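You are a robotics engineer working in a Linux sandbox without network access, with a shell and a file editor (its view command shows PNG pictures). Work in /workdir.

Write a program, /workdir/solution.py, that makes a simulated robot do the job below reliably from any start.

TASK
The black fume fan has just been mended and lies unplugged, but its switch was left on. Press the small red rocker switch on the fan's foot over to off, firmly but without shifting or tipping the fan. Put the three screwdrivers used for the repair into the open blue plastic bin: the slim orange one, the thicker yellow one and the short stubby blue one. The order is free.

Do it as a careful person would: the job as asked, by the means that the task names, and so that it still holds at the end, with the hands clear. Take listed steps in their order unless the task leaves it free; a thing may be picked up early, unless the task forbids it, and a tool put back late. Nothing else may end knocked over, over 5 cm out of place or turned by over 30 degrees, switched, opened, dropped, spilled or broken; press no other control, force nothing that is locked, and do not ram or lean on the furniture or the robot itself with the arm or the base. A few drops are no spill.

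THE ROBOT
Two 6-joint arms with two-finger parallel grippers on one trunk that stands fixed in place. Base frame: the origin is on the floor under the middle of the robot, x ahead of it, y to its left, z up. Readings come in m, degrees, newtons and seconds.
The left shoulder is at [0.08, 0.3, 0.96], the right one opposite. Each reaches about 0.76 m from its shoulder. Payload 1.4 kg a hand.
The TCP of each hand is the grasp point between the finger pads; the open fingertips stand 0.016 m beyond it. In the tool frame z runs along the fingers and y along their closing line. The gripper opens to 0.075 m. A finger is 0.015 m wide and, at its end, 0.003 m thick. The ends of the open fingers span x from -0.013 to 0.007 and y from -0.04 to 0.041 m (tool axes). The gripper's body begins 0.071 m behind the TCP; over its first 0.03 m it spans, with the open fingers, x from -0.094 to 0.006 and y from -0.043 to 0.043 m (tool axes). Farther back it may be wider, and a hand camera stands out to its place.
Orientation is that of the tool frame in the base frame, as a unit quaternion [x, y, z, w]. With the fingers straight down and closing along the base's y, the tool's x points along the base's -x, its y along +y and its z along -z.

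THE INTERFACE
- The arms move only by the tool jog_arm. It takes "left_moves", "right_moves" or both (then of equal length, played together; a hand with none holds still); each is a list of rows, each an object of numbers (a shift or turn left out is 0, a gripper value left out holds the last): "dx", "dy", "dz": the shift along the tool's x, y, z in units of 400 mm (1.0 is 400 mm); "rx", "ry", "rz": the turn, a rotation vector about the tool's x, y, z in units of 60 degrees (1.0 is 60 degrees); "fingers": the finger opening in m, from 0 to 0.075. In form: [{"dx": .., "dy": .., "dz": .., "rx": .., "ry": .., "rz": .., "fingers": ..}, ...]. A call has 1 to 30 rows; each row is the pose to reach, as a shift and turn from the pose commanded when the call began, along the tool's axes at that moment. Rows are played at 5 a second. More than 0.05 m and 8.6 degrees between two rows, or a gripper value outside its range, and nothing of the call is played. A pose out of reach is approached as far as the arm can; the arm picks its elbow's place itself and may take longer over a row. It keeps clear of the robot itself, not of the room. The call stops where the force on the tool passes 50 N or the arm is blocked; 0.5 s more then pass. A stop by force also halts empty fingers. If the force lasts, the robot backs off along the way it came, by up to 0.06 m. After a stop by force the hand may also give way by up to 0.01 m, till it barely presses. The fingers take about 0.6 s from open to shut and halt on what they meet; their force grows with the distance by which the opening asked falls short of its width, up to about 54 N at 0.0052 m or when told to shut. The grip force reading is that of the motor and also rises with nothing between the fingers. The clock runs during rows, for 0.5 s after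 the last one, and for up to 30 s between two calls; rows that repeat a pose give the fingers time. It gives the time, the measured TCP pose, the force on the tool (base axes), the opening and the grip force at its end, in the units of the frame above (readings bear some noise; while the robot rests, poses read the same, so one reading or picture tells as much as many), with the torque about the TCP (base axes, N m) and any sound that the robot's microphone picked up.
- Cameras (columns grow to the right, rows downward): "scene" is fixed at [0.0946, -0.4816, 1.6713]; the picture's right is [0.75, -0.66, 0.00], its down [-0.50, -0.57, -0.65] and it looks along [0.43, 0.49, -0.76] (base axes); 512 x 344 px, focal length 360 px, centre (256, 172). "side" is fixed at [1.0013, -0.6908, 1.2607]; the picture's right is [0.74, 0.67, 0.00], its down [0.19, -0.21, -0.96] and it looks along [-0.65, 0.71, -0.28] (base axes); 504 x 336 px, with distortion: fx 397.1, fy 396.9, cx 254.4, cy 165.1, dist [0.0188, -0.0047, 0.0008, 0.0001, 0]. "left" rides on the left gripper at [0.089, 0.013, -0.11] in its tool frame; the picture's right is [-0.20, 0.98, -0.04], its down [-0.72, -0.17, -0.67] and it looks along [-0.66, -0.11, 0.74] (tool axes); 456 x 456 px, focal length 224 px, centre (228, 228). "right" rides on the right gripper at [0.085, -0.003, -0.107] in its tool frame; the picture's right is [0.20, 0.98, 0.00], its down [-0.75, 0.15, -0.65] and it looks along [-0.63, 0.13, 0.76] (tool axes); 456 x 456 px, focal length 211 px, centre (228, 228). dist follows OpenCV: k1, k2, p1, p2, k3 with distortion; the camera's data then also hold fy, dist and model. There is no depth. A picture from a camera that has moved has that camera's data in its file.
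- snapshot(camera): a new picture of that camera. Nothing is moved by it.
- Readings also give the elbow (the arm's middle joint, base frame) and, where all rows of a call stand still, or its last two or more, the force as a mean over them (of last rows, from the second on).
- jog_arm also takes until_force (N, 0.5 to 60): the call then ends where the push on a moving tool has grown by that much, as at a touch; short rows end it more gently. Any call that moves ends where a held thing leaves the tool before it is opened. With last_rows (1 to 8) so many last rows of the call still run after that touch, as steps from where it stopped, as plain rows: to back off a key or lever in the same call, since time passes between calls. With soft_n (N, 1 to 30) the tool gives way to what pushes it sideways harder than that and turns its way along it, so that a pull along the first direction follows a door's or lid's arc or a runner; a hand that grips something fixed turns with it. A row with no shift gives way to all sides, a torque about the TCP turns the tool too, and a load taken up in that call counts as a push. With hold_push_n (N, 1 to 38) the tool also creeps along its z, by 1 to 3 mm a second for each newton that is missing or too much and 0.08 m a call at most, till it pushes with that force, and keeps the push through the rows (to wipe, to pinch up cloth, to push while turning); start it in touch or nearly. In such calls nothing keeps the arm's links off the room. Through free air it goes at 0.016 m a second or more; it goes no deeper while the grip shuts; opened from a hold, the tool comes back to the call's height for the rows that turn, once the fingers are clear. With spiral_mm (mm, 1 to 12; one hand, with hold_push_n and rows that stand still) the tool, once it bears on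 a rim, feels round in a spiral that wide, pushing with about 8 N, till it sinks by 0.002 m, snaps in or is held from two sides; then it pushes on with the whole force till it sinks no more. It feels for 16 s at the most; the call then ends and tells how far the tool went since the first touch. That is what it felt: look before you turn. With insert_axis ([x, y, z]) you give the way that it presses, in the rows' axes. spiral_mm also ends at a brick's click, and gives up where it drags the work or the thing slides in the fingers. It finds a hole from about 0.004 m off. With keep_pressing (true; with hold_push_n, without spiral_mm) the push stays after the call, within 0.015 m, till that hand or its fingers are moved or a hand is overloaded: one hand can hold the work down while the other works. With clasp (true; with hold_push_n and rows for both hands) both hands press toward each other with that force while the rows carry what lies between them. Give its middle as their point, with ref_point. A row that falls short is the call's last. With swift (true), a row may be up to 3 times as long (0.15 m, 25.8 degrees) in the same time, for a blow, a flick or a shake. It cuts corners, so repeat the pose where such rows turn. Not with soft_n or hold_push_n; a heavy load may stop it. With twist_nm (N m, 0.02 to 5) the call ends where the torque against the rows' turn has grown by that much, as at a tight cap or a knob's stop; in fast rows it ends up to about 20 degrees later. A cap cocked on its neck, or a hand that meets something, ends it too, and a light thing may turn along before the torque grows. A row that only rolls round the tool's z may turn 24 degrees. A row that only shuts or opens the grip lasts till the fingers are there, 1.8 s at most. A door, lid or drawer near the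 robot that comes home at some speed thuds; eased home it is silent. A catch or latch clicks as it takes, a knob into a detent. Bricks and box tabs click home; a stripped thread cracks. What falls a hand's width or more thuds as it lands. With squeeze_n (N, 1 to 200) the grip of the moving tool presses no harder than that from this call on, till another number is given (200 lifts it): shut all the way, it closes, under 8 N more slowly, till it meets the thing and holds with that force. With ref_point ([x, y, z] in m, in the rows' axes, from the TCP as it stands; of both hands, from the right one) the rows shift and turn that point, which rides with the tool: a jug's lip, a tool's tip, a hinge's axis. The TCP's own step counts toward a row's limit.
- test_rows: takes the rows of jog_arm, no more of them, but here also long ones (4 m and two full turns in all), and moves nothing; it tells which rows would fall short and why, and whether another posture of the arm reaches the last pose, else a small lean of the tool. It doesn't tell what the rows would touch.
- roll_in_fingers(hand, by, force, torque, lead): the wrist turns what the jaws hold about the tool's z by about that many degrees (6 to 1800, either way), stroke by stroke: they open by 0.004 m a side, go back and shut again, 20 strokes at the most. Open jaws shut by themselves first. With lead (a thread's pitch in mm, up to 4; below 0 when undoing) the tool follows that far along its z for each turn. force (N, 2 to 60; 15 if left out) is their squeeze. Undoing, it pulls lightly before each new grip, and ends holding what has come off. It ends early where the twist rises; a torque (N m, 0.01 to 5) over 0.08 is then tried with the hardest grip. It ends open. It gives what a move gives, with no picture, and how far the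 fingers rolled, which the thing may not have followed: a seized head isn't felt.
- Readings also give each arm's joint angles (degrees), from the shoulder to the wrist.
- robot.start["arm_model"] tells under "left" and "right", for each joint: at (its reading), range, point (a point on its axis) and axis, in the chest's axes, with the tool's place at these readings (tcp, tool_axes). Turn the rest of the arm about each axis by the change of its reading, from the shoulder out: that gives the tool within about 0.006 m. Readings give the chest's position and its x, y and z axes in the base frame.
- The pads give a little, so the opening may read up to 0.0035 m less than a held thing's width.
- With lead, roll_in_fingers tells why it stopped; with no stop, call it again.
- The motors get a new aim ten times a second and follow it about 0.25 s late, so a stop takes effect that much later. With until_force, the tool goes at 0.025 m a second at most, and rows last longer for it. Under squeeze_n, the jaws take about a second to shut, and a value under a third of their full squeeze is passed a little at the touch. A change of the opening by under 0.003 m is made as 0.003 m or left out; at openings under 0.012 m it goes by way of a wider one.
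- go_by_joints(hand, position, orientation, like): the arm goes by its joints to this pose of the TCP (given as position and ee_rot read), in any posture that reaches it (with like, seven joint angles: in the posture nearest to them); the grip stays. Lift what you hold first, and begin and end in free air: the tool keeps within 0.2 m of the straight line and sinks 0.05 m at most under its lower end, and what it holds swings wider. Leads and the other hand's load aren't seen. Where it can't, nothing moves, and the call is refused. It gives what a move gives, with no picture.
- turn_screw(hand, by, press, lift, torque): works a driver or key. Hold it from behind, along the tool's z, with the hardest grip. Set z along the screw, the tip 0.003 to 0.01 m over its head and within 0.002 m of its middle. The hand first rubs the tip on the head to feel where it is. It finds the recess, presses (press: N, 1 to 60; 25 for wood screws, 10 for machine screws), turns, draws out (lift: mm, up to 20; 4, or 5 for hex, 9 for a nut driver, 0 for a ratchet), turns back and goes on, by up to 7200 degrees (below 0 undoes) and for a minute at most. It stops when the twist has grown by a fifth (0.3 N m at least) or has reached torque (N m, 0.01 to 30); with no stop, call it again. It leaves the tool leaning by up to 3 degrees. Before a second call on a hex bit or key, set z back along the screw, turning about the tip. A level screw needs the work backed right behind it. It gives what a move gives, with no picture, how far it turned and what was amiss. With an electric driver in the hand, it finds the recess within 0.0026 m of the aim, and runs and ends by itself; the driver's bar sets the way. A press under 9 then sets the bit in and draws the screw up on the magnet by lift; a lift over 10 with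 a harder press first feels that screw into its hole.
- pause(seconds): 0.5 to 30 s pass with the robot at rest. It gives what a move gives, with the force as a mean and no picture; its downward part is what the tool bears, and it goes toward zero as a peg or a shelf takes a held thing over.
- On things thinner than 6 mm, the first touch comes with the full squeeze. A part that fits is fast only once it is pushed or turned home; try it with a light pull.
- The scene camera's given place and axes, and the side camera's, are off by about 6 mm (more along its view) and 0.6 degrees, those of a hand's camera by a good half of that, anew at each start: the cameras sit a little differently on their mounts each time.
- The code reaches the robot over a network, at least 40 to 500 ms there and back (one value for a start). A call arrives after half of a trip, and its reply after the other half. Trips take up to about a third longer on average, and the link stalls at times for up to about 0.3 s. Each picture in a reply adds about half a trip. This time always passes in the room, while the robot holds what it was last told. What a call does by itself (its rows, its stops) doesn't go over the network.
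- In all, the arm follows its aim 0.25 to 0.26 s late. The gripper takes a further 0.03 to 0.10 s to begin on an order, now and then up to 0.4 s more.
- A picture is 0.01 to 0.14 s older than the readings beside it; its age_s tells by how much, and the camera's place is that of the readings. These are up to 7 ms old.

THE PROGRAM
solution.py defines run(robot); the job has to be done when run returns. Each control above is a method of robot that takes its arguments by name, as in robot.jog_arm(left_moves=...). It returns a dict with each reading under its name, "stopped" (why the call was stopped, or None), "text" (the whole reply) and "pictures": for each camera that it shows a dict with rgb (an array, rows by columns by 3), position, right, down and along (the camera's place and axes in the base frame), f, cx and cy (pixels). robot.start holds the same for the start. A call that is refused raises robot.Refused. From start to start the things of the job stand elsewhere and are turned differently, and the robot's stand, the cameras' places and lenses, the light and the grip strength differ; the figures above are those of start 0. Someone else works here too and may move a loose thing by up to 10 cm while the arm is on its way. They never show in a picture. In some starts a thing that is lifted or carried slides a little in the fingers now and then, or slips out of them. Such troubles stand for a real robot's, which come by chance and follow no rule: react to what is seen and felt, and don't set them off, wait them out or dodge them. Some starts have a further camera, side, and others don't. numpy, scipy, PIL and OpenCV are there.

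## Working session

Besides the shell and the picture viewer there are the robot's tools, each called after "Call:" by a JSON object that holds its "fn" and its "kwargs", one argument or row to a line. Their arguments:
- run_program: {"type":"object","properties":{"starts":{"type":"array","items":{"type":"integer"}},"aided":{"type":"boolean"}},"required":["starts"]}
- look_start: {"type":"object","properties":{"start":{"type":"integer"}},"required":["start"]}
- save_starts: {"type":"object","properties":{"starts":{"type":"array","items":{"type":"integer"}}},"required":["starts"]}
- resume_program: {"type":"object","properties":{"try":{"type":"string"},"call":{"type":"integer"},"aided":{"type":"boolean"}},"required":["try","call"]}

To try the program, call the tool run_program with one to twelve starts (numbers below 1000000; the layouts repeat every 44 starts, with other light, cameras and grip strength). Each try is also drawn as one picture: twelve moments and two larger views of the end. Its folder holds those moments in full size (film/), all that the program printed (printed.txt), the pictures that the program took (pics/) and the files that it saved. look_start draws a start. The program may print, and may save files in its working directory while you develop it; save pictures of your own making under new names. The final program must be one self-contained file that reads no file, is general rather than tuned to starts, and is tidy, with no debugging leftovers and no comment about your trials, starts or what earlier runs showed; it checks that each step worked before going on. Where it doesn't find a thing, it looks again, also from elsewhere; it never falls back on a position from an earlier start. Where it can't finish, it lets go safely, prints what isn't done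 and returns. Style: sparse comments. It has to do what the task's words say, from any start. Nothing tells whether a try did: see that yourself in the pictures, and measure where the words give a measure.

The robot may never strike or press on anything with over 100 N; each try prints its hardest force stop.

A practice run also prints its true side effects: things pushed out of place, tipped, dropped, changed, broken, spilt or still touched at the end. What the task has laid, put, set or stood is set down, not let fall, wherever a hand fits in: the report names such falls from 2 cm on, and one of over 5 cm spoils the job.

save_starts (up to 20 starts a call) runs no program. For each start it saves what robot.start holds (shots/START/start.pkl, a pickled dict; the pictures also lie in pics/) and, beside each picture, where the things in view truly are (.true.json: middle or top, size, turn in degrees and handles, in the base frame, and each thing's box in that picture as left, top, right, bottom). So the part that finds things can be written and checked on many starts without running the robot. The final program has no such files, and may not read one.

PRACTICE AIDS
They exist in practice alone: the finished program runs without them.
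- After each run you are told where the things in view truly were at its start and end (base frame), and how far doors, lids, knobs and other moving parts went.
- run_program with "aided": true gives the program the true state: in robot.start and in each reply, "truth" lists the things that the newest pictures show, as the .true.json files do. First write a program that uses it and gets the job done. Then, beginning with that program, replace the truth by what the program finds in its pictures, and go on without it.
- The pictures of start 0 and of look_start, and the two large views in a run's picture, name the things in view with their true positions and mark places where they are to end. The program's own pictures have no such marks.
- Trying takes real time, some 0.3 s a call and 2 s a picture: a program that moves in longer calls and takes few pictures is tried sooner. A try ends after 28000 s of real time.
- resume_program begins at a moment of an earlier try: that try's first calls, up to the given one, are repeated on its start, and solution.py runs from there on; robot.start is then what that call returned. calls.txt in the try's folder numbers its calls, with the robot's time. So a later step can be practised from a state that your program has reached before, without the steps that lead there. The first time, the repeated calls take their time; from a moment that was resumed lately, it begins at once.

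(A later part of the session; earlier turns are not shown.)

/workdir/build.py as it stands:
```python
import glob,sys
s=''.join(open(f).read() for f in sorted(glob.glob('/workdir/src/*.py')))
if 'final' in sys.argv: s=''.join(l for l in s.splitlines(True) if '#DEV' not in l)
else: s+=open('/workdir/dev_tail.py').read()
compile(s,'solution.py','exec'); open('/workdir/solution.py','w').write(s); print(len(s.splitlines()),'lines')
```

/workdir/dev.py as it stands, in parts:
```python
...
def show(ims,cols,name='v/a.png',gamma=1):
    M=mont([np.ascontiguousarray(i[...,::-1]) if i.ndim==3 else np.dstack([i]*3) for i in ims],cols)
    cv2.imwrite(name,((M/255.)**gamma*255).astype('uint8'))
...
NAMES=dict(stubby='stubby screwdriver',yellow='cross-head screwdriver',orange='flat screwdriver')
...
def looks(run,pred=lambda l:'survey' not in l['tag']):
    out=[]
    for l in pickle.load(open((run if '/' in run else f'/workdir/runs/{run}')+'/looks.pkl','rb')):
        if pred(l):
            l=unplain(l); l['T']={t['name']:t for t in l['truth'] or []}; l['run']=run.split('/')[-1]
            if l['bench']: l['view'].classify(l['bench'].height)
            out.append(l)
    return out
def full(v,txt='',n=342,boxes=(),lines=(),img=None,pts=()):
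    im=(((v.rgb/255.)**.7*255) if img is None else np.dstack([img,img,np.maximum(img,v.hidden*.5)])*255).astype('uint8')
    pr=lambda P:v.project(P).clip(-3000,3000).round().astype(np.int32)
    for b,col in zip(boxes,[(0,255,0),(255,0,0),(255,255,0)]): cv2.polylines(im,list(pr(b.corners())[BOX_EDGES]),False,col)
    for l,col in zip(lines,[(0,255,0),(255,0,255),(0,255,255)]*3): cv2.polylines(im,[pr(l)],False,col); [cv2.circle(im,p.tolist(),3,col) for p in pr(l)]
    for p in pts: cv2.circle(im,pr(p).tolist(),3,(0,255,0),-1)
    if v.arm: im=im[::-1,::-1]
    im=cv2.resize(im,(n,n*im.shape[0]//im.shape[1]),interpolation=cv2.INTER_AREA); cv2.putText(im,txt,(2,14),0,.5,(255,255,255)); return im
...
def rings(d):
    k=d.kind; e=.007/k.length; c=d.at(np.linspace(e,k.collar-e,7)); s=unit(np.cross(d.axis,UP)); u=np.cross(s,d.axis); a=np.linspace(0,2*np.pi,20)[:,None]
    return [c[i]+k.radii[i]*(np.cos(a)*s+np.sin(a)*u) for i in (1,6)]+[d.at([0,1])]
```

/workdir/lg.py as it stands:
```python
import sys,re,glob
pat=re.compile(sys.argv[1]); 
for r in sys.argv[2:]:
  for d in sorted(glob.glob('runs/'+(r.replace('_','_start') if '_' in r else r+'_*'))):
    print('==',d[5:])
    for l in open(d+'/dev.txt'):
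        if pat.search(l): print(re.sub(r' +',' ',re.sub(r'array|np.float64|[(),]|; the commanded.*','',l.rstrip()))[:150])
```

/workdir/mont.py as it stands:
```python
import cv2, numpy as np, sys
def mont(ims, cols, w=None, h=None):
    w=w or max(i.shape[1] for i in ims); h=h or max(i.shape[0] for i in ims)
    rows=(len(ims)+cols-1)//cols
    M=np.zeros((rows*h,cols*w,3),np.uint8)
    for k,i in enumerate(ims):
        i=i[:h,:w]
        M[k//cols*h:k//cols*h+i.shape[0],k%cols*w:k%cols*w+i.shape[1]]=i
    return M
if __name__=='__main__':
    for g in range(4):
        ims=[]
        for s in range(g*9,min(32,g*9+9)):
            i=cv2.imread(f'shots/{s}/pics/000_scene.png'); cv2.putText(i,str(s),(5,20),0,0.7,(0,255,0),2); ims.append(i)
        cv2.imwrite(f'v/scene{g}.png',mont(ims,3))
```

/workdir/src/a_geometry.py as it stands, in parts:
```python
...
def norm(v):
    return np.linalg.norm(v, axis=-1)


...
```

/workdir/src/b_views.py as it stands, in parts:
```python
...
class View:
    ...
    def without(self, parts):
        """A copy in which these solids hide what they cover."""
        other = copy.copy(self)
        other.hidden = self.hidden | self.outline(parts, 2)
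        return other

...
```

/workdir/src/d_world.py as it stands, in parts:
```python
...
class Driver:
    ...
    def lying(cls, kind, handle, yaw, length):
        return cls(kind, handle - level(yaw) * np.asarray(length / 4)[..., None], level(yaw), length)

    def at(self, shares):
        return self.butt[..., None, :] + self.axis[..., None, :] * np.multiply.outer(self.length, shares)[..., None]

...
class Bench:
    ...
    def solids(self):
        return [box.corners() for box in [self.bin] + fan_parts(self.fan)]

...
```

Call:
{"fn": "run_program", "kwargs": {
  "starts": [7054,8816,15018,16076,17029,18046,19060,20074,21087,22012],
  "aided": true
}}

```text
start 7054: the program ran to its end; ended at 521 s after 250 calls; force stops 1, the hardest at 50 N; side effects: none; picture: runs/034_start7054/film.png
truly, at the start (base frame, m): fume fan switch middle [0.604, 0.163, 0.801], turned to 12.0 degrees (shut -12.0, open 12.0); fume fan middle [0.636, 0.208, 0.846], turned -90.0 degrees; flat screwdriver middle [0.682, 0.037, 0.784], turned -116.0 degrees; knob bin middle [0.592, -0.279, 0.833], turned 2.0 degrees; stubby screwdriver middle [0.538, -0.023, 0.791], turned 25.0 degrees; cross-head screwdriver middle [0.699, -0.079, 0.79], turned 4.0 degrees; skirted knob middle [0.559, -0.305, 0.787], turned 143.0 degrees; dome knob middle [0.558, -0.341, 0.789], turned 2.0 degrees; barrel knob middle [0.56, -0.27, 0.787], turned -76.0 degrees; dome knob middle [0.59, -0.261, 0.789], turned -29.0 degrees; barrel knob middle [0.594, -0.301, 0.787], turned -170.0 degrees; skirted knob middle [0.598, -0.346, 0.787], turned 49.0 degrees; dome knob middle [0.625, -0.308, 0.789], turned -123.0 degrees; skirted knob middle [0.626, -0.261, 0.787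], turned 18.0 degrees; barrel knob middle [0.626, -0.35, 0.787], turned 96.0 degrees; fan rotor middle [0.636, 0.208, 0.852], turned to 0.0 degrees (shut 0.0, open 360.0)
truly, at the end (base frame, m): fume fan middle [0.639, 0.208, 0.846], turned -88.0 degrees; flat screwdriver middle [0.576, -0.267, 0.787], turned 95.0 degrees; knob bin middle [0.592, -0.279, 0.833], turned 2.0 degrees; stubby screwdriver middle [0.609, -0.235, 0.789], turned -81.0 degrees; cross-head screwdriver middle [0.623, -0.294, 0.807], turned 83.0 degrees; dome knob middle [0.558, -0.342, 0.789], turned 2.0 degrees; skirted knob middle [0.559, -0.305, 0.787], turned 143.0 degrees; barrel knob middle [0.556, -0.27, 0.787], turned -77.0 degrees
truly, parts that move: fume fan switch turns from -12 (shut) to 12 (open) degrees: 12 at the start, -12 to 12 on the way, -12 at the end; fan rotor turns from 0 (shut) to 360 (open) degrees: 0 at the start, 0 to 0.3 on the way, 0.3 at the end; range dial turns from 0 (shut) to 240 (open) degrees: 0 at the start, 0 to 0 on the way, 0 at the end; zero knob turns from -120 (shut) to 120 (open) degrees: -0 at the start, -0 to -0 on the way, -0 at the end

start 8816: the program ran to its end; ended at 728 s after 340 calls; force stops 0; side effects: none; picture: runs/034_start8816/film.png
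truly, at the start (base frame, m): fume fan middle [0.638, 0.216, 0.921], turned -89.0 degrees; flat screwdriver middle [0.656, 0.0, 0.853], turned 169.0 degrees; knob bin middle [0.551, -0.341, 0.906], turned -107.0 degrees; stubby screwdriver middle [0.515, 0.117, 0.862], turned -165.0 degrees; cross-head screwdriver middle [0.693, -0.068, 0.86], turned 2.0 degrees; barrel knob middle [0.468, -0.352, 0.857], turned -13.0 degrees; skirted knob middle [0.482, -0.324, 0.857], turned -60.0 degrees; dome knob middle [0.5, -0.285, 0.86], turned -107.0 degrees; dome knob middle [0.511, -0.365, 0.86], turned 128.0 degrees; barrel knob middle [0.528, -0.335, 0.857], turned 81.0 degrees; skirted knob middle [0.536, -0.299, 0.857], turned 34.0 degrees; fan rotor middle [0.638, 0.216, 0.928], turned to 0.0 degrees (shut 0.0, open 360.0); fume fan plug middle [0.658, 0.354, 0.865], turned -81.0 degrees; fume fan cord middle [0.659, 0.309, 0.879]; barrel knob middle [0.57, -0.311, 0.857], turned 175.0 degrees; dome knob middle [0.569, -0.344, 0.86], turned -138.0 degrees
truly, at the end (base frame, m): fume fan switch middle [0.605, 0.163, 0.873], turned to -12.0 degrees (shut -12.0, open 12.0); fume fan middle [0.638, 0.216, 0.921], turned -89.0 degrees; flat screwdriver middle [0.547, -0.361, 0.857], turned -23.0 degrees; knob bin middle [0.551, -0.341, 0.906], turned -107.0 degrees; stubby screwdriver middle [0.589, -0.362, 0.866], turned 152.0 degrees; cross-head screwdriver middle [0.558, -0.322, 0.864], turned 174.0 degrees; barrel knob middle [0.468, -0.353, 0.857], turned -13.0 degrees; skirted knob middle [0.483, -0.316, 0.857], turned -57.0 degrees; dome knob middle [0.51, -0.367, 0.86], turned 129.0 degrees; dome knob middle [0.5, -0.285, 0.86], turned -107.0 degrees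; barrel knob middle [0.529, -0.331, 0.857], turned 81.0 degrees; skirted knob middle [0.536, -0.299, 0.857], turned 34.0 degrees; dome knob middle [0.569, -0.343, 0.86], turned -139.0 degrees; barrel knob middle [0.566, -0.296, 0.857], turned 175.0 degrees; fan rotor middle [0.638, 0.216, 0.928], turned to -0.0 degrees (shut 0.0, open 360.0); fume fan plug middle [0.658, 0.354, 0.865], turned -81.0 degrees
truly, parts that move: fan rotor turns from 0 (shut) to 360 (open) degrees: 0 at the start, 0 to 0 on the way, -0 at the end; fume fan switch turns from -12 (shut) to 12 (open) degrees: 12 at the start, -12 to 12 on the way, -12 at the end; range dial turns from 0 (shut) to 240 (open) degrees: 0 at the start, 0 to 0 on the way, 0 at the end

start 15018: the program ran to its end; ended at 423 s after 190 calls; force stops 0; side effects: none; picture: runs/034_start15018/film.png
truly, at the start (base frame, m): fume fan middle [0.636, 0.208, 0.846], turned -90.0 degrees; flat screwdriver middle [0.682, 0.037, 0.784], turned -116.0 degrees; knob bin middle [0.592, -0.279, 0.833], turned 2.0 degrees; stubby screwdriver middle [0.538, -0.023, 0.791], turned 25.0 degrees; cross-head screwdriver middle [0.699, -0.079, 0.79], turned 4.0 degrees; skirted knob middle [0.559, -0.305, 0.787], turned 143.0 degrees; dome knob middle [0.558, -0.341, 0.789], turned 2.0 degrees; barrel knob middle [0.56, -0.27, 0.787], turned -76.0 degrees; dome knob middle [0.59, -0.261, 0.789], turned -29.0 degrees; barrel knob middle [0.594, -0.301, 0.787], turned -170.0 degrees; skirted knob middle [0.598, -0.346, 0.787], turned 49.0 degrees; barrel knob middle [0.626, -0.35, 0.787], turned 96.0 degrees; fan rotor middle [0.636, 0.208, 0.852], turned to 0.0 degrees (shut 0.0, open 360.0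); fume fan plug middle [0.634, 0.329, 0.794], turned -76.0 degrees; fume fan cord middle [0.669, 0.287, 0.829]; roll of copper tape middle [0.781, 0.15, 0.799], turned -74.0 degrees
truly, at the end (base frame, m): fume fan middle [0.636, 0.208, 0.846], turned -90.0 degrees; flat screwdriver middle [0.597, -0.294, 0.8], turned -120.0 degrees; knob bin middle [0.592, -0.279, 0.833], turned 2.0 degrees; stubby screwdriver middle [0.61, -0.238, 0.795], turned -80.0 degrees; cross-head screwdriver middle [0.627, -0.27, 0.796], turned 73.0 degrees; dome knob middle [0.558, -0.341, 0.789], turned 2.0 degrees; skirted knob middle [0.559, -0.305, 0.787], turned 143.0 degrees; barrel knob middle [0.56, -0.27, 0.787], turned -76.0 degrees; skirted knob middle [0.578, -0.346, 0.787], turned 41.0 degrees
truly, parts that move: fan rotor turns from 0 (shut) to 360 (open) degrees: 0 at the start, 0 to 0 on the way, 0 at the end; fume fan switch turns from -12 (shut) to 12 (open) degrees: 12 at the start, -12 to 12 on the way, -12 at the end; range dial turns from 0 (shut) to 240 (open) degrees: 0 at the start, 0 to 0 on the way, 0 at the end

start 16076: the program ran to its end; ended at 439 s after 187 calls; force stops 0; side effects: none; picture: runs/034_start16076/film.png
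truly, at the start (base frame, m): fume fan switch middle [0.605, 0.163, 0.873], turned to 12.0 degrees (shut -12.0, open 12.0); fume fan middle [0.638, 0.216, 0.921], turned -89.0 degrees; flat screwdriver middle [0.656, 0.0, 0.853], turned 169.0 degrees; knob bin middle [0.551, -0.341, 0.906], turned -107.0 degrees; stubby screwdriver middle [0.515, 0.117, 0.862], turned -165.0 degrees; cross-head screwdriver middle [0.693, -0.068, 0.86], turned 2.0 degrees; barrel knob middle [0.468, -0.352, 0.857], turned -13.0 degrees; skirted knob middle [0.482, -0.324, 0.857], turned -60.0 degrees; dome knob middle [0.5, -0.285, 0.86], turned -107.0 degrees; barrel knob middle [0.528, -0.335, 0.857], turned 81.0 degrees; skirted knob middle [0.536, -0.299, 0.857], turned 34.0 degrees; fan rotor middle [0.638, 0.216, 0.928], turned to 0.0 degrees (shut 0.0, open 360.0); barrel knob middle [0.57, -0.311, 0.857], turned 175.0 degrees; fume fan cord middle [0.663, 0.313, 0.879]; dome knob middle [0.569, -0.344, 0.86], turned -138.0 degrees; fume fan plug middle [0.666, 0.357, 0.865], turned -87.0 degrees
truly, at the end (base frame, m): fume fan switch middle [0.605, 0.163, 0.873], turned to -12.0 degrees (shut -12.0, open 12.0); fume fan middle [0.638, 0.216, 0.921], turned -89.0 degrees; flat screwdriver middle [0.567, -0.326, 0.867], turned -170.0 degrees; knob bin middle [0.551, -0.341, 0.906], turned -107.0 degrees; stubby screwdriver middle [0.579, -0.381, 0.866], turned 157.0 degrees; cross-head screwdriver middle [0.555, -0.322, 0.859], turned -16.0 degrees; barrel knob middle [0.464, -0.363, 0.857], turned -18.0 degrees; skirted knob middle [0.48, -0.33, 0.857], turned -62.0 degrees; dome knob middle [0.511, -0.365, 0.86], turned 128.0 degrees; dome knob middle [0.5, -0.283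, 0.86], turned -108.0 degrees; barrel knob middle [0.527, -0.342, 0.857], turned 81.0 degrees; skirted knob middle [0.542, -0.282, 0.857], turned 36.0 degrees; dome knob middle [0.569, -0.345, 0.86], turned -138.0 degrees; barrel knob middle [0.569, -0.307, 0.857], turned 176.0 degrees; fan rotor middle [0.638, 0.216, 0.928], turned to -0.0 degrees (shut 0.0, open 360.0); fume fan plug middle [0.666, 0.357, 0.865], turned -87.0 degrees
truly, parts that move: fume fan switch turns from -12 (shut) to 12 (open) degrees: 12 at the start, -12 to 12 on the way, -12 at the end; fan rotor turns from 0 (shut) to 360 (open) degrees: 0 at the start, 0 to 0 on the way, -0 at the end; range dial turns from 0 (shut) to 240 (open) degrees: 0 at the start, 0 to 0 on the way, 0 at the end

start 17029: the program ran to its end; ended at 601 s after 286 calls; force stops 0; side effects: none; picture: runs/034_start17029/film.png
truly, at the start (base frame, m): fume fan switch middle [0.517, 0.278, 0.883], turned to 12.0 degrees (shut -12.0, open 12.0); fume fan middle [0.543, 0.335, 0.933], turned -79.0 degrees; flat screwdriver middle [0.667, 0.081, 0.863], turned 75.0 degrees; knob bin middle [0.599, -0.205, 0.918], turned 161.0 degrees; stubby screwdriver middle [0.567, 0.038, 0.871], turned 85.0 degrees; cross-head screwdriver middle [0.683, -0.017, 0.87], turned 5.0 degrees; skirted knob middle [0.56, -0.209, 0.867], turned 177.0 degrees; dome knob middle [0.578, -0.165, 0.869], turned 36.0 degrees; barrel knob middle [0.593, -0.125, 0.866], turned -105.0 degrees; fan rotor middle [0.543, 0.335, 0.94], turned to -0.0 degrees (shut 0.0, open 360.0); fume fan cord middle [0.6, 0.391, 0.921]; fume fan plug middle [0.618, 0.417, 0.876], turned -79.0 degrees; bass neck middle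 [0.696, 0.729, 0.876], turned -85.0 degrees
truly, at the end (base frame, m): fume fan switch middle [0.518, 0.279, 0.883], turned to -12.0 degrees (shut -12.0, open 12.0); fume fan middle [0.543, 0.335, 0.933], turned -79.0 degrees; flat screwdriver middle [0.618, -0.194, 0.866], turned -118.0 degrees; knob bin middle [0.599, -0.205, 0.918], turned 161.0 degrees; stubby screwdriver middle [0.606, -0.255, 0.872], turned 59.0 degrees; cross-head screwdriver middle [0.615, -0.225, 0.887], turned 62.0 degrees; fan rotor middle [0.543, 0.335, 0.94], turned to -0.0 degrees (shut 0.0, open 360.0); fume fan cord middle [0.6, 0.391, 0.921]; skirted knob middle [0.56, -0.209, 0.867], turned 177.0 degrees; fume fan plug middle [0.619, 0.417, 0.876], turned -79.0 degrees; dome knob middle [0.578, -0.165, 0.869], turned 36.0 degrees
truly, parts that move: fume fan switch turns from -12 (shut) to 12 (open) degrees: 12 at the start, -12 to 12 on the way, -12 at the end; fan rotor turns from 0 (shut) to 360 (open) degrees: -0 at the start, -0 to -0 on the way, -0 at the end; range dial turns from 0 (shut) to 240 (open) degrees: 0 at the start, 0 to 0 on the way, 0 at the end; zero knob turns from -120 (shut) to 120 (open) degrees: -0 at the start, -0 to -0 on the way, -0 at the end

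start 18046: the program ran to its end; ended at 440 s after 202 calls; force stops 0; side effects: none; picture: runs/034_start18046/film.png
truly, at the start (base frame, m): fume fan switch middle [0.58, 0.063, 0.782], turned to 12.0 degrees (shut -12.0, open 12.0); fume fan middle [0.621, 0.11, 0.833], turned -95.0 degrees; flat screwdriver middle [0.455, -0.143, 0.762], turned -130.0 degrees; knob bin middle [0.483, -0.391, 0.81], turned -152.0 degrees; stubby screwdriver middle [0.46, 0.004, 0.769], turned 165.0 degrees; cross-head screwdriver middle [0.621, -0.183, 0.769], turned -5.0 degrees; barrel knob middle [0.42, -0.339, 0.764], turned -58.0 degrees; skirted knob middle [0.447, -0.33, 0.765], turned -105.0 degrees; dome knob middle [0.44, -0.379, 0.768], turned 83.0 degrees; dome knob middle [0.485, -0.317, 0.768], turned -152.0 degrees; barrel knob middle [0.471, -0.371, 0.764], turned 36.0 degrees; skirted knob middle [0.501, -0.353, 0.765], turned -11.0 degrees; skirted knob middle [0.461, -0.422, 0.765], turned -136.0 degrees; dome knob middle [0.493, -0.407, 0.768], turned 177.0 degrees; barrel knob middle [0.516, -0.385, 0.764], turned 130.0 degrees; fume fan plug middle [0.646, 0.242, 0.773], turned -101.0 degrees
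truly, at the end (base frame, m): fume fan switch middle [0.581, 0.063, 0.782], turned to -11.9 degrees (shut -12.0, open 12.0); fume fan middle [0.621, 0.11, 0.833], turned -95.0 degrees; flat screwdriver middle [0.492, -0.383, 0.771], turned 129.0 degrees; knob bin middle [0.483, -0.391, 0.81], turned -152.0 degrees; stubby screwdriver middle [0.485, -0.442, 0.772], turned 121.0 degrees; cross-head screwdriver middle [0.497, -0.364, 0.772], turned -52.0 degrees; barrel knob middle [0.42, -0.339, 0.764], turned -58.0 degrees; dome knob middle [0.439, -0.379, 0.768], turned 82.0 degrees; skirted knob middle [0.447, -0.331, 0.765], turned -105.0 degrees; barrel knob middle [0.46, -0.385, 0.764], turned 31.0 degrees; skirted knob middle [0.46, -0.423, 0.765], turned -136.0 degrees; dome knob middle [0.489, -0.316, 0.768], turned -152.0 degrees; dome knob middle [0.49, -0.41, 0.768], turned 177.0 degrees; skirted knob middle [0.509, -0.35, 0.765], turned -10.0 degrees; barrel knob middle [0.524, -0.378, 0.764], turned 130.0 degrees
truly, parts that move: fume fan switch turns from -12 (shut) to 12 (open) degrees: 12 at the start, -12 to 12 on the way, -11.9 at the end; fan rotor turns from 0 (shut) to 360 (open) degrees: 0 at the start, 0 to 0 on the way, -0 at the end

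start 19060: the program ran to its end; ended at 741 s after 303 calls; force stops 0; side effects: none; picture: runs/034_start19060/film.png
truly, at the start (base frame, m): fume fan switch middle [0.554, 0.163, 0.886], turned to 12.0 degrees (shut -12.0, open 12.0); fume fan middle [0.585, 0.215, 0.933], turned -87.0 degrees; flat screwdriver middle [0.652, 0.025, 0.868], turned 2.0 degrees; knob bin middle [0.54, -0.274, 0.922], turned 40.0 degrees; stubby screwdriver middle [0.431, 0.145, 0.878], turned -180.0 degrees; cross-head screwdriver middle [0.63, -0.092, 0.875], turned 3.0 degrees; barrel knob middle [0.509, -0.288, 0.871], turned -38.0 degrees; fume fan plug middle [0.597, 0.342, 0.881], turned -87.0 degrees; fan rotor middle [0.585, 0.215, 0.939], turned to 0.0 degrees (shut 0.0, open 360.0); dome knob middle [0.527, -0.262, 0.875], turned 9.0 degrees; skirted knob middle [0.53, -0.316, 0.872], turned -179.0 degrees; fume fan cord middle [0.625, 0.279, 0.911]; barrel knob middle [0.556, -0.291, 0.871], turned -132.0 degrees; skirted knob middle [0.557, -0.239, 0.872], turned 56.0 degrees; dome knob middle [0.586, -0.276, 0.875], turned -85.0 degrees; skirted knob middle [0.588, -0.325, 0.872], turned 87.0 degrees
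truly, at the end (base frame, m): fume fan switch middle [0.553, 0.164, 0.886], turned to -12.0 degrees (shut -12.0, open 12.0); fume fan middle [0.584, 0.215, 0.933], turned -87.0 degrees; flat screwdriver middle [0.542, -0.263, 0.885], turned 149.0 degrees; knob bin middle [0.538, -0.275, 0.922], turned 41.0 degrees; stubby screwdriver middle [0.529, -0.233, 0.881], turned -57.0 degrees; cross-head screwdriver middle [0.52, -0.284, 0.879], turned 132.0 degrees; barrel knob middle [0.473, -0.269, 0.871], turned 2.0 degrees; skirted knob middle [0.517, -0.325, 0.872], turned -177.0 degrees; dome knob middle [0.523, -0.262, 0.875], turned 10.0 degrees; fan rotor middle [0.584, 0.215, 0.939], turned to -0.0 degrees (shut 0.0, open 360.0); barrel knob middle [0.563, -0.276, 0.871], turned -134.0 degrees; skirted knob middle [0.555, -0.239, 0.872], turned 57.0 degrees; fume fan plug middle [0.597, 0.342, 0.881], turned -87.0 degrees; skirted knob middle [0.59, -0.323, 0.872], turned 86.0 degrees; dome knob middle [0.59, -0.27, 0.875], turned -83.0 degrees; fume fan cord middle [0.624, 0.279, 0.911]
truly, parts that move: fume fan switch turns from -12 (shut) to 12 (open) degrees: 12 at the start, -12 to 12 on the way, -12 at the end; fan rotor turns from 0 (shut) to 360 (open) degrees: 0 at the start, 0 to 0 on the way, -0 at the end

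start 20074: the program ran to its end; ended at 645 s after 322 calls; force stops 0; side effects: stubby screwdriver was let fall 2 cm into its place; picture: runs/034_start20074/film.png
truly, at the start (base frame, m): fume fan switch middle [0.594, 0.153, 0.858], turned to 12.0 degrees (shut -12.0, open 12.0); fume fan middle [0.625, 0.202, 0.909], turned -82.0 degrees; flat screwdriver middle [0.529, 0.05, 0.837], turned -119.0 degrees; knob bin middle [0.641, -0.324, 0.887], turned -14.0 degrees; stubby screwdriver middle [0.511, 0.161, 0.846], turned -83.0 degrees; cross-head screwdriver middle [0.71, -0.05, 0.844], turned 7.0 degrees; fume fan plug middle [0.643, 0.332, 0.848], turned -76.0 degrees; fume fan cord middle [0.645, 0.287, 0.862]; fan rotor middle [0.625, 0.202, 0.916], turned to -0.0 degrees (shut 0.0, open 360.0); barrel knob middle [0.655, -0.399, 0.84], turned 80.0 degrees; skirted knob middle [0.679, -0.318, 0.84], turned 2.0 degrees; roll of copper tape middle [0.781, 0.215, 0.853], turned -74.0 degrees; preamp battery middle [0.828, 0.304, 0.838], turned 160.0 degrees
truly, at the end (base frame, m): fume fan switch middle [0.595, 0.154, 0.858], turned to -12.0 degrees (shut -12.0, open 12.0); fume fan middle [0.625, 0.202, 0.909], turned -82.0 degrees; flat screwdriver middle [0.695, -0.339, 0.853], turned 73.0 degrees; knob bin middle [0.641, -0.325, 0.887], turned -14.0 degrees; stubby screwdriver middle [0.659, -0.28, 0.85], turned -110.0 degrees; cross-head screwdriver middle [0.67, -0.332, 0.847], turned -122.0 degrees; fan rotor middle [0.625, 0.202, 0.916], turned to -0.0 degrees (shut 0.0, open 360.0); fume fan plug middle [0.643, 0.332, 0.848], turned -76.0 degrees; fume fan cord middle [0.644, 0.287, 0.862]
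truly, parts that move: fume fan switch turns from -12 (shut) to 12 (open) degrees: 12 at the start, -12 to 12 on the way, -12 at the end; fan rotor turns from 0 (shut) to 360 (open) degrees: -0 at the start, -0 to -0 on the way, -0 at the end; range dial turns from 0 (shut) to 240 (open) degrees: 0 at the start, 0 to 0 on the way, 0 at the end; zero knob turns from -120 (shut) to 120 (open) degrees: -0 at the start, -0 to -0 on the way, -0 at the end

start 21087: the program ran to its end; ended at 520 s after 241 calls; force stops 0; side effects: none; picture: runs/034_start21087/film.png
truly, at the start (base frame, m): fume fan switch middle [0.573, 0.146, 0.783], turned to 12.0 degrees (shut -12.0, open 12.0); fume fan middle [0.607, 0.191, 0.831], turned -88.0 degrees; flat screwdriver middle [0.787, 0.001, 0.763], turned 8.0 degrees; knob bin middle [0.58, -0.38, 0.811], turned -3.0 degrees; stubby screwdriver middle [0.512, 0.052, 0.771], turned 33.0 degrees; cross-head screwdriver middle [0.634, -0.096, 0.767], turned 2.0 degrees; barrel knob middle [0.547, -0.368, 0.766], turned -81.0 degrees; skirted knob middle [0.544, -0.403, 0.766], turned 138.0 degrees; dome knob middle [0.579, -0.362, 0.769], turned -34.0 degrees; dome knob middle [0.539, -0.44, 0.769], turned -3.0 degrees; barrel knob middle [0.58, -0.402, 0.766], turned -175.0 degrees; fan rotor middle [0.607, 0.191, 0.838], turned to 0.0 degrees (shut 0.0, open 360.0); fume fan plug middle [0.622, 0.315, 0.777], turned -89.0 degrees; skirted knob middle [0.616, -0.365, 0.766], turned 13.0 degrees; skirted knob middle [0.58, -0.448, 0.766], turned 44.0 degrees; dome knob middle [0.612, -0.412, 0.769], turned -128.0 degrees
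truly, at the end (base frame, m): fume fan switch middle [0.574, 0.146, 0.783], turned to -12.0 degrees (shut -12.0, open 12.0); fume fan middle [0.607, 0.191, 0.831], turned -88.0 degrees; flat screwdriver middle [0.561, -0.395, 0.773], turned 82.0 degrees; knob bin middle [0.579, -0.38, 0.811], turned -2.0 degrees; stubby screwdriver middle [0.562, -0.336, 0.774], turned -10.0 degrees; cross-head screwdriver middle [0.613, -0.381, 0.778], turned -83.0 degrees; dome knob middle [0.535, -0.44, 0.769], turned -2.0 degrees; barrel knob middle [0.546, -0.368, 0.766], turned -81.0 degrees; skirted knob middle [0.543, -0.403, 0.766], turned 138.0 degrees; dome knob middle [0.576, -0.363, 0.769], turned -34.0 degrees; barrel knob middle [0.579, -0.402, 0.766], turned -175.0 degrees
truly, parts that move: fume fan switch turns from -12 (shut) to 12 (open) degrees: 12 at the start, -12 to 12 on the way, -12 at the end; fan rotor turns from 0 (shut) to 360 (open) degrees: 0 at the start, 0 to 0 on the way, 0 at the end; range dial turns from 0 (shut) to 240 (open) degrees: 0 at the start, 0 to 0 on the way, 0 at the end

start 22012: the program ran to its end; ended at 545 s after 256 calls; force stops 0; side effects: none; picture: runs/034_start22012/film.png
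truly, at the start (base frame, m): fume fan middle [0.643, 0.27, 0.964], turned -76.0 degrees; flat screwdriver middle [0.716, 0.132, 0.894], turned 22.0 degrees; knob bin middle [0.555, -0.25, 0.948], turned -169.0 degrees; stubby screwdriver middle [0.51, 0.138, 0.903], turned 31.0 degrees; cross-head screwdriver middle [0.677, 0.017, 0.903], turned 3.0 degrees; skirted knob middle [0.522, -0.274, 0.898], turned -153.0 degrees; dome knob middle [0.515, -0.224, 0.901], turned 66.0 degrees; barrel knob middle [0.507, -0.178, 0.897], turned -75.0 degrees; barrel knob middle [0.549, -0.226, 0.897], turned 19.0 degrees; dome knob middle [0.56, -0.268, 0.901], turned 160.0 degrees; skirted knob middle [0.538, -0.178, 0.898], turned -122.0 degrees; barrel knob middle [0.59, -0.254, 0.897], turned 113.0 degrees; skirted knob middle [0.585, -0.216, 0.898], turned -28.0 degrees; dome knob middle [0.58, -0.176, 0.901], turned -169.0 degrees; fume fan cord middle [0.645, 0.346, 0.938]; fume fan plug middle [0.623, 0.457, 0.908], turned -65.0 degrees
truly, at the end (base frame, m): fume fan middle [0.643, 0.27, 0.964], turned -76.0 degrees; flat screwdriver middle [0.569, -0.242, 0.928], turned -79.0 degrees; knob bin middle [0.555, -0.25, 0.948], turned -169.0 degrees; stubby screwdriver middle [0.581, -0.283, 0.907], turned 102.0 degrees; cross-head screwdriver middle [0.565, -0.234, 0.912], turned -84.0 degrees; skirted knob middle [0.522, -0.274, 0.898], turned -153.0 degrees; dome knob middle [0.515, -0.224, 0.901], turned 66.0 degrees; barrel knob middle [0.507, -0.178, 0.897], turned -75.0 degrees; dome knob middle [0.56, -0.268, 0.901], turned 160.0 degrees; barrel knob middle [0.544, -0.231, 0.897], turned 19.0 degrees; skirted knob middle [0.534, -0.178, 0.898], turned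 -123.0 degrees; barrel knob middle [0.593, -0.253, 0.897], turned 111.0 degrees; skirted knob middle [0.585, -0.216, 0.898], turned -28.0 degrees; fume fan cord middle [0.645, 0.346, 0.938]; fume fan plug middle [0.623, 0.457, 0.908], turned -65.0 degrees; dome knob middle [0.581, -0.176, 0.901], turned -169.0 degrees
truly, parts that move: fume fan switch turns from -12 (shut) to 12 (open) degrees: 12 at the start, -12 to 12 on the way, -12 at the end; fan rotor turns from 0 (shut) to 360 (open) degrees: -0 at the start, -0 to -0 on the way, -0 at the end
```

```bash
cd /workdir && python lg.py 'FAIL|SLID|MOVED|stopp|aim 0\.[0-5]|Trace' 034 | cut -c1-120
```

```text
== 034_start15018
== 034_start16076
[100] !! stopped stopped in row 9 right hand: the held thing left the tool
[100] FAILED the yellow screwdriver slipped out of the fingers
== 034_start17029
[78] aim 0.33 [-11. 8.1 9.6] 8 88
[78] FAILED the stubby screwdriver is not where it was
== 034_start18046
[111] !! stopped stopped in row 8 right hand: the held thing left the tool
[111] FAILED the yellow screwdriver slipped out of the fingers
== 034_start19060
[83] aim 0.01 [ 0.6 -0.3 -0.5] 1 83
[83] FAILED the stubby screwdriver is not where it was
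[217] !! stopped stopped in row 7 left hand: the held thing left the tool
[217] FAILED the orange screwdriver slipped out of the fingers
== 034_start20074
[49] aim 0.52 [29.4 30. 0. ] -6 81
[49] FAILED the stubby screwdriver is not where it was
[78] aim 0.54 [-1.6 -5.9 1.8] 0 93
[83] aim 0.54 [-1.3 -5.3 5. ] -7 93
[114] !! stopped stopped in row 6 right hand: the held thing left the tool
[114] FAILED the stubby screwdriver slipped out of the fingers
== 034_start21087
[52] aim 0.04 [28.2 30. 0. ] 8 90
[52] FAILED the stubby screwdriver is not where it was
== 034_start22012
== 034_start7054
[50] !! stopped stopped in row 4 left hand: the force on the tool passed its limit at 50 N the readings are from after t
[61] aim 0.1 [ 30. -30. 0.] 8 88
[61] FAILED the stubby screwdriver is not where it was
[203] !! stopped stopped in row 9 right hand: the held thing left the tool
[203] FAILED the orange screwdriver slipped out of the fingers
== 034_start8816
[63] !! stopped stopped in row 9 right hand: the held thing left the tool
[63] FAILED the stubby screwdriver slipped out of the fingers
[91] !! stopped stopped in row 7 right hand: the held thing left the tool
[91] FAILED the stubby screwdriver slipped out of the fingers
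[146] !! stopped stopped in row 8 right hand: the held thing left the tool
[146] FAILED the yellow screwdriver slipped out of the fingers
[245] !! stopped stopped in row 9 right hand: the held thing left the tool
[245] FAILED the orange screwdriver slipped out of the fingers
```

```bash
cd /workdir && cat > t34.py <<'EOF'
from dev import *
ims=[]
for a in sys.argv[1:]:
    run,ns=a.split(':'); ns=[int(n) for n in ns.split(',')]
    L=looks(run.replace('_','_start'),lambda l:'aim' in l['tag'] and min(ns)-10<=l['n']<=max(ns))
    for l in L[-2:]:
        v,B=l['view'],l['bench']; k=min(B.lying,key=lambda k:norm(B.lying[k].handle-v.tcp))
        t=l['T'].get(NAMES[k.name]); print(run,l['n'],k.name,t and (t['centre'],t['yaw']),B.lying[k].at([.5])[0]*1e3)
        ims.append(full(v,f"{run[4:]} {l['n']}",280,lines=rings(B.lying[k])))
    ims.append(full(v.without(B.solids()),'',280,img=v.colours[k.name]))
show(ims,6)
EOF
python t34.py 034_17029:78 034_19060:83 034_20074:83
```

```text
034_17029 74 stubby ([0.502, -0.058, 0.871], 79.0) [491.6 -61.6 872.8]
034_17029 78 stubby ([0.488, -0.005, 0.868], 77.0) [495.9 -62.7 872.8]
034_19060 79 stubby ([0.463, 0.057, 0.878], 158.0) [453.5  58.3 877.3]
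034_19060 83 stubby ([0.43, 0.136, 0.877], 153.0) [460.9  60.6 877.3]
034_20074 78 stubby ([0.542, 0.209, 0.846], -88.0) [535.9 201.7 842.3]
034_20074 83 stubby ([0.542, 0.209, 0.846], -88.0) [534.3 195.7 842.4]
```

View /workdir/v/a.png

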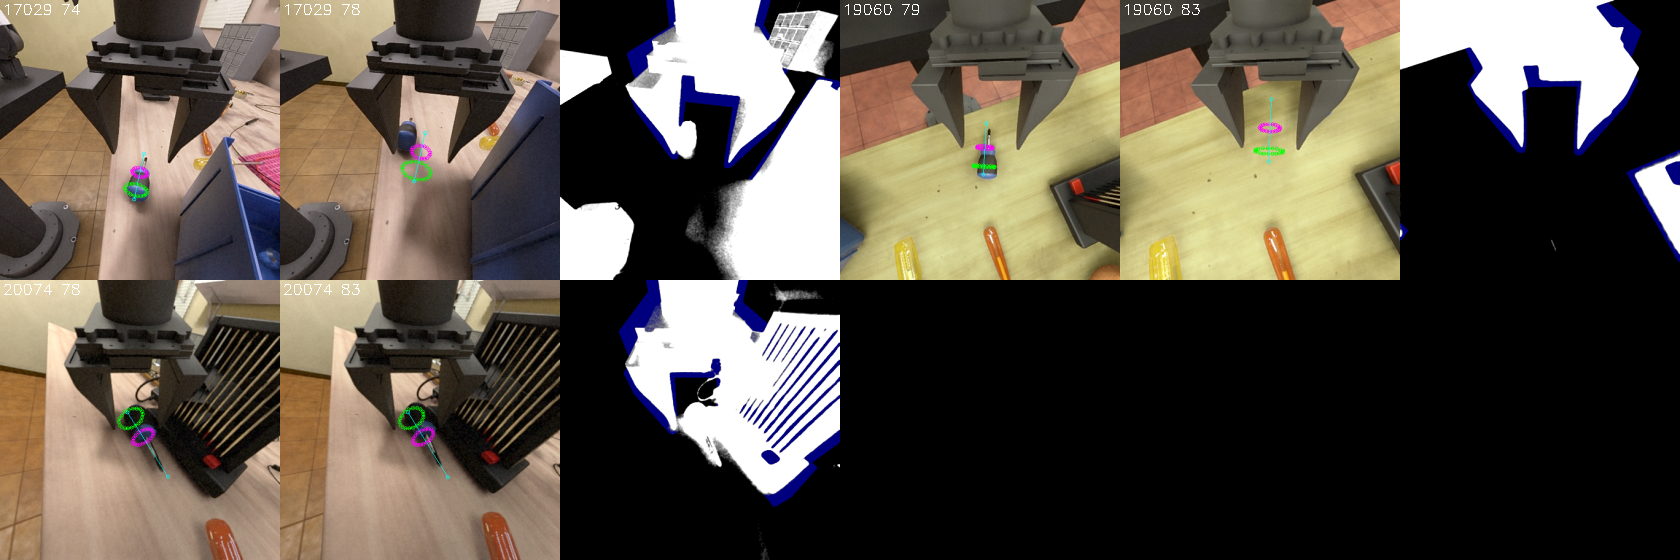

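```bash
cd /workdir && python lg.py 'seen stubby|aim' 034_20074 | head -8 | cut -c1-100; python lg.py 'aim 0\.[56]' 034 | cut -c1-70
```

```text
== 034_start20074
[19] seen stubby 0.73 [513. 180.] -87
[49] aim 0.52 [29.4 30. 0. ] -6 81
[61] seen stubby 0.77 [548. 229.] -91
[64] aim 0.74 [-5.3 1.1 0. ] -4 93
[68] aim 0.76 [-5.4 3. -2.3] 1 93
[73] aim 0.62 [-2.7 -8.3 -3.2] 8 93
[78] aim 0.54 [-1.6 -5.9 1.8] 0 93
== 034_start15018
== 034_start16076
== 034_start17029
== 034_start18046
== 034_start19060
== 034_start20074
[49] aim 0.52 [29.4 30. 0. ] -6 81
[73] aim 0.62 [-2.7 -8.3 -3.2] 8 93
[78] aim 0.54 [-1.6 -5.9 1.8] 0 93
[83] aim 0.54 [-1.3 -5.3 5. ] -7 93
== 034_start21087
== 034_start22012
[188] aim 0.69 [-1.5 1.2 -0.5] 1 141
== 034_start7054
[173] aim 0.68 [ 0.5 -2.9 1.1] -3 157
== 034_start8816
```

```bash
cd /workdir && python build.py final && python unused.py | tr '\n' ' '; awk 'length>120' solution.py; grep -nE "dev\(|dbg|DEV|tru\(|open\(|pickle|truth" solution.py; cp solution.py final_035.py; python -c "print([s%44 for s in (30022,31036,32038,33008,34023,35000,36017,37033,38001,39018)])"
```

```text
1729 lines
name foot 100 name collar 445 name grip 446 name butt 465 name bin 523 name wall 527 name pivot 950 name RANGES 954 name across 1007 name drop 1011 name RANGES 1013 name RANGES 1054 undefined {'refusal'} [14, 16, 6, 8, 11, 20, 25, 29, 29, 34]
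```

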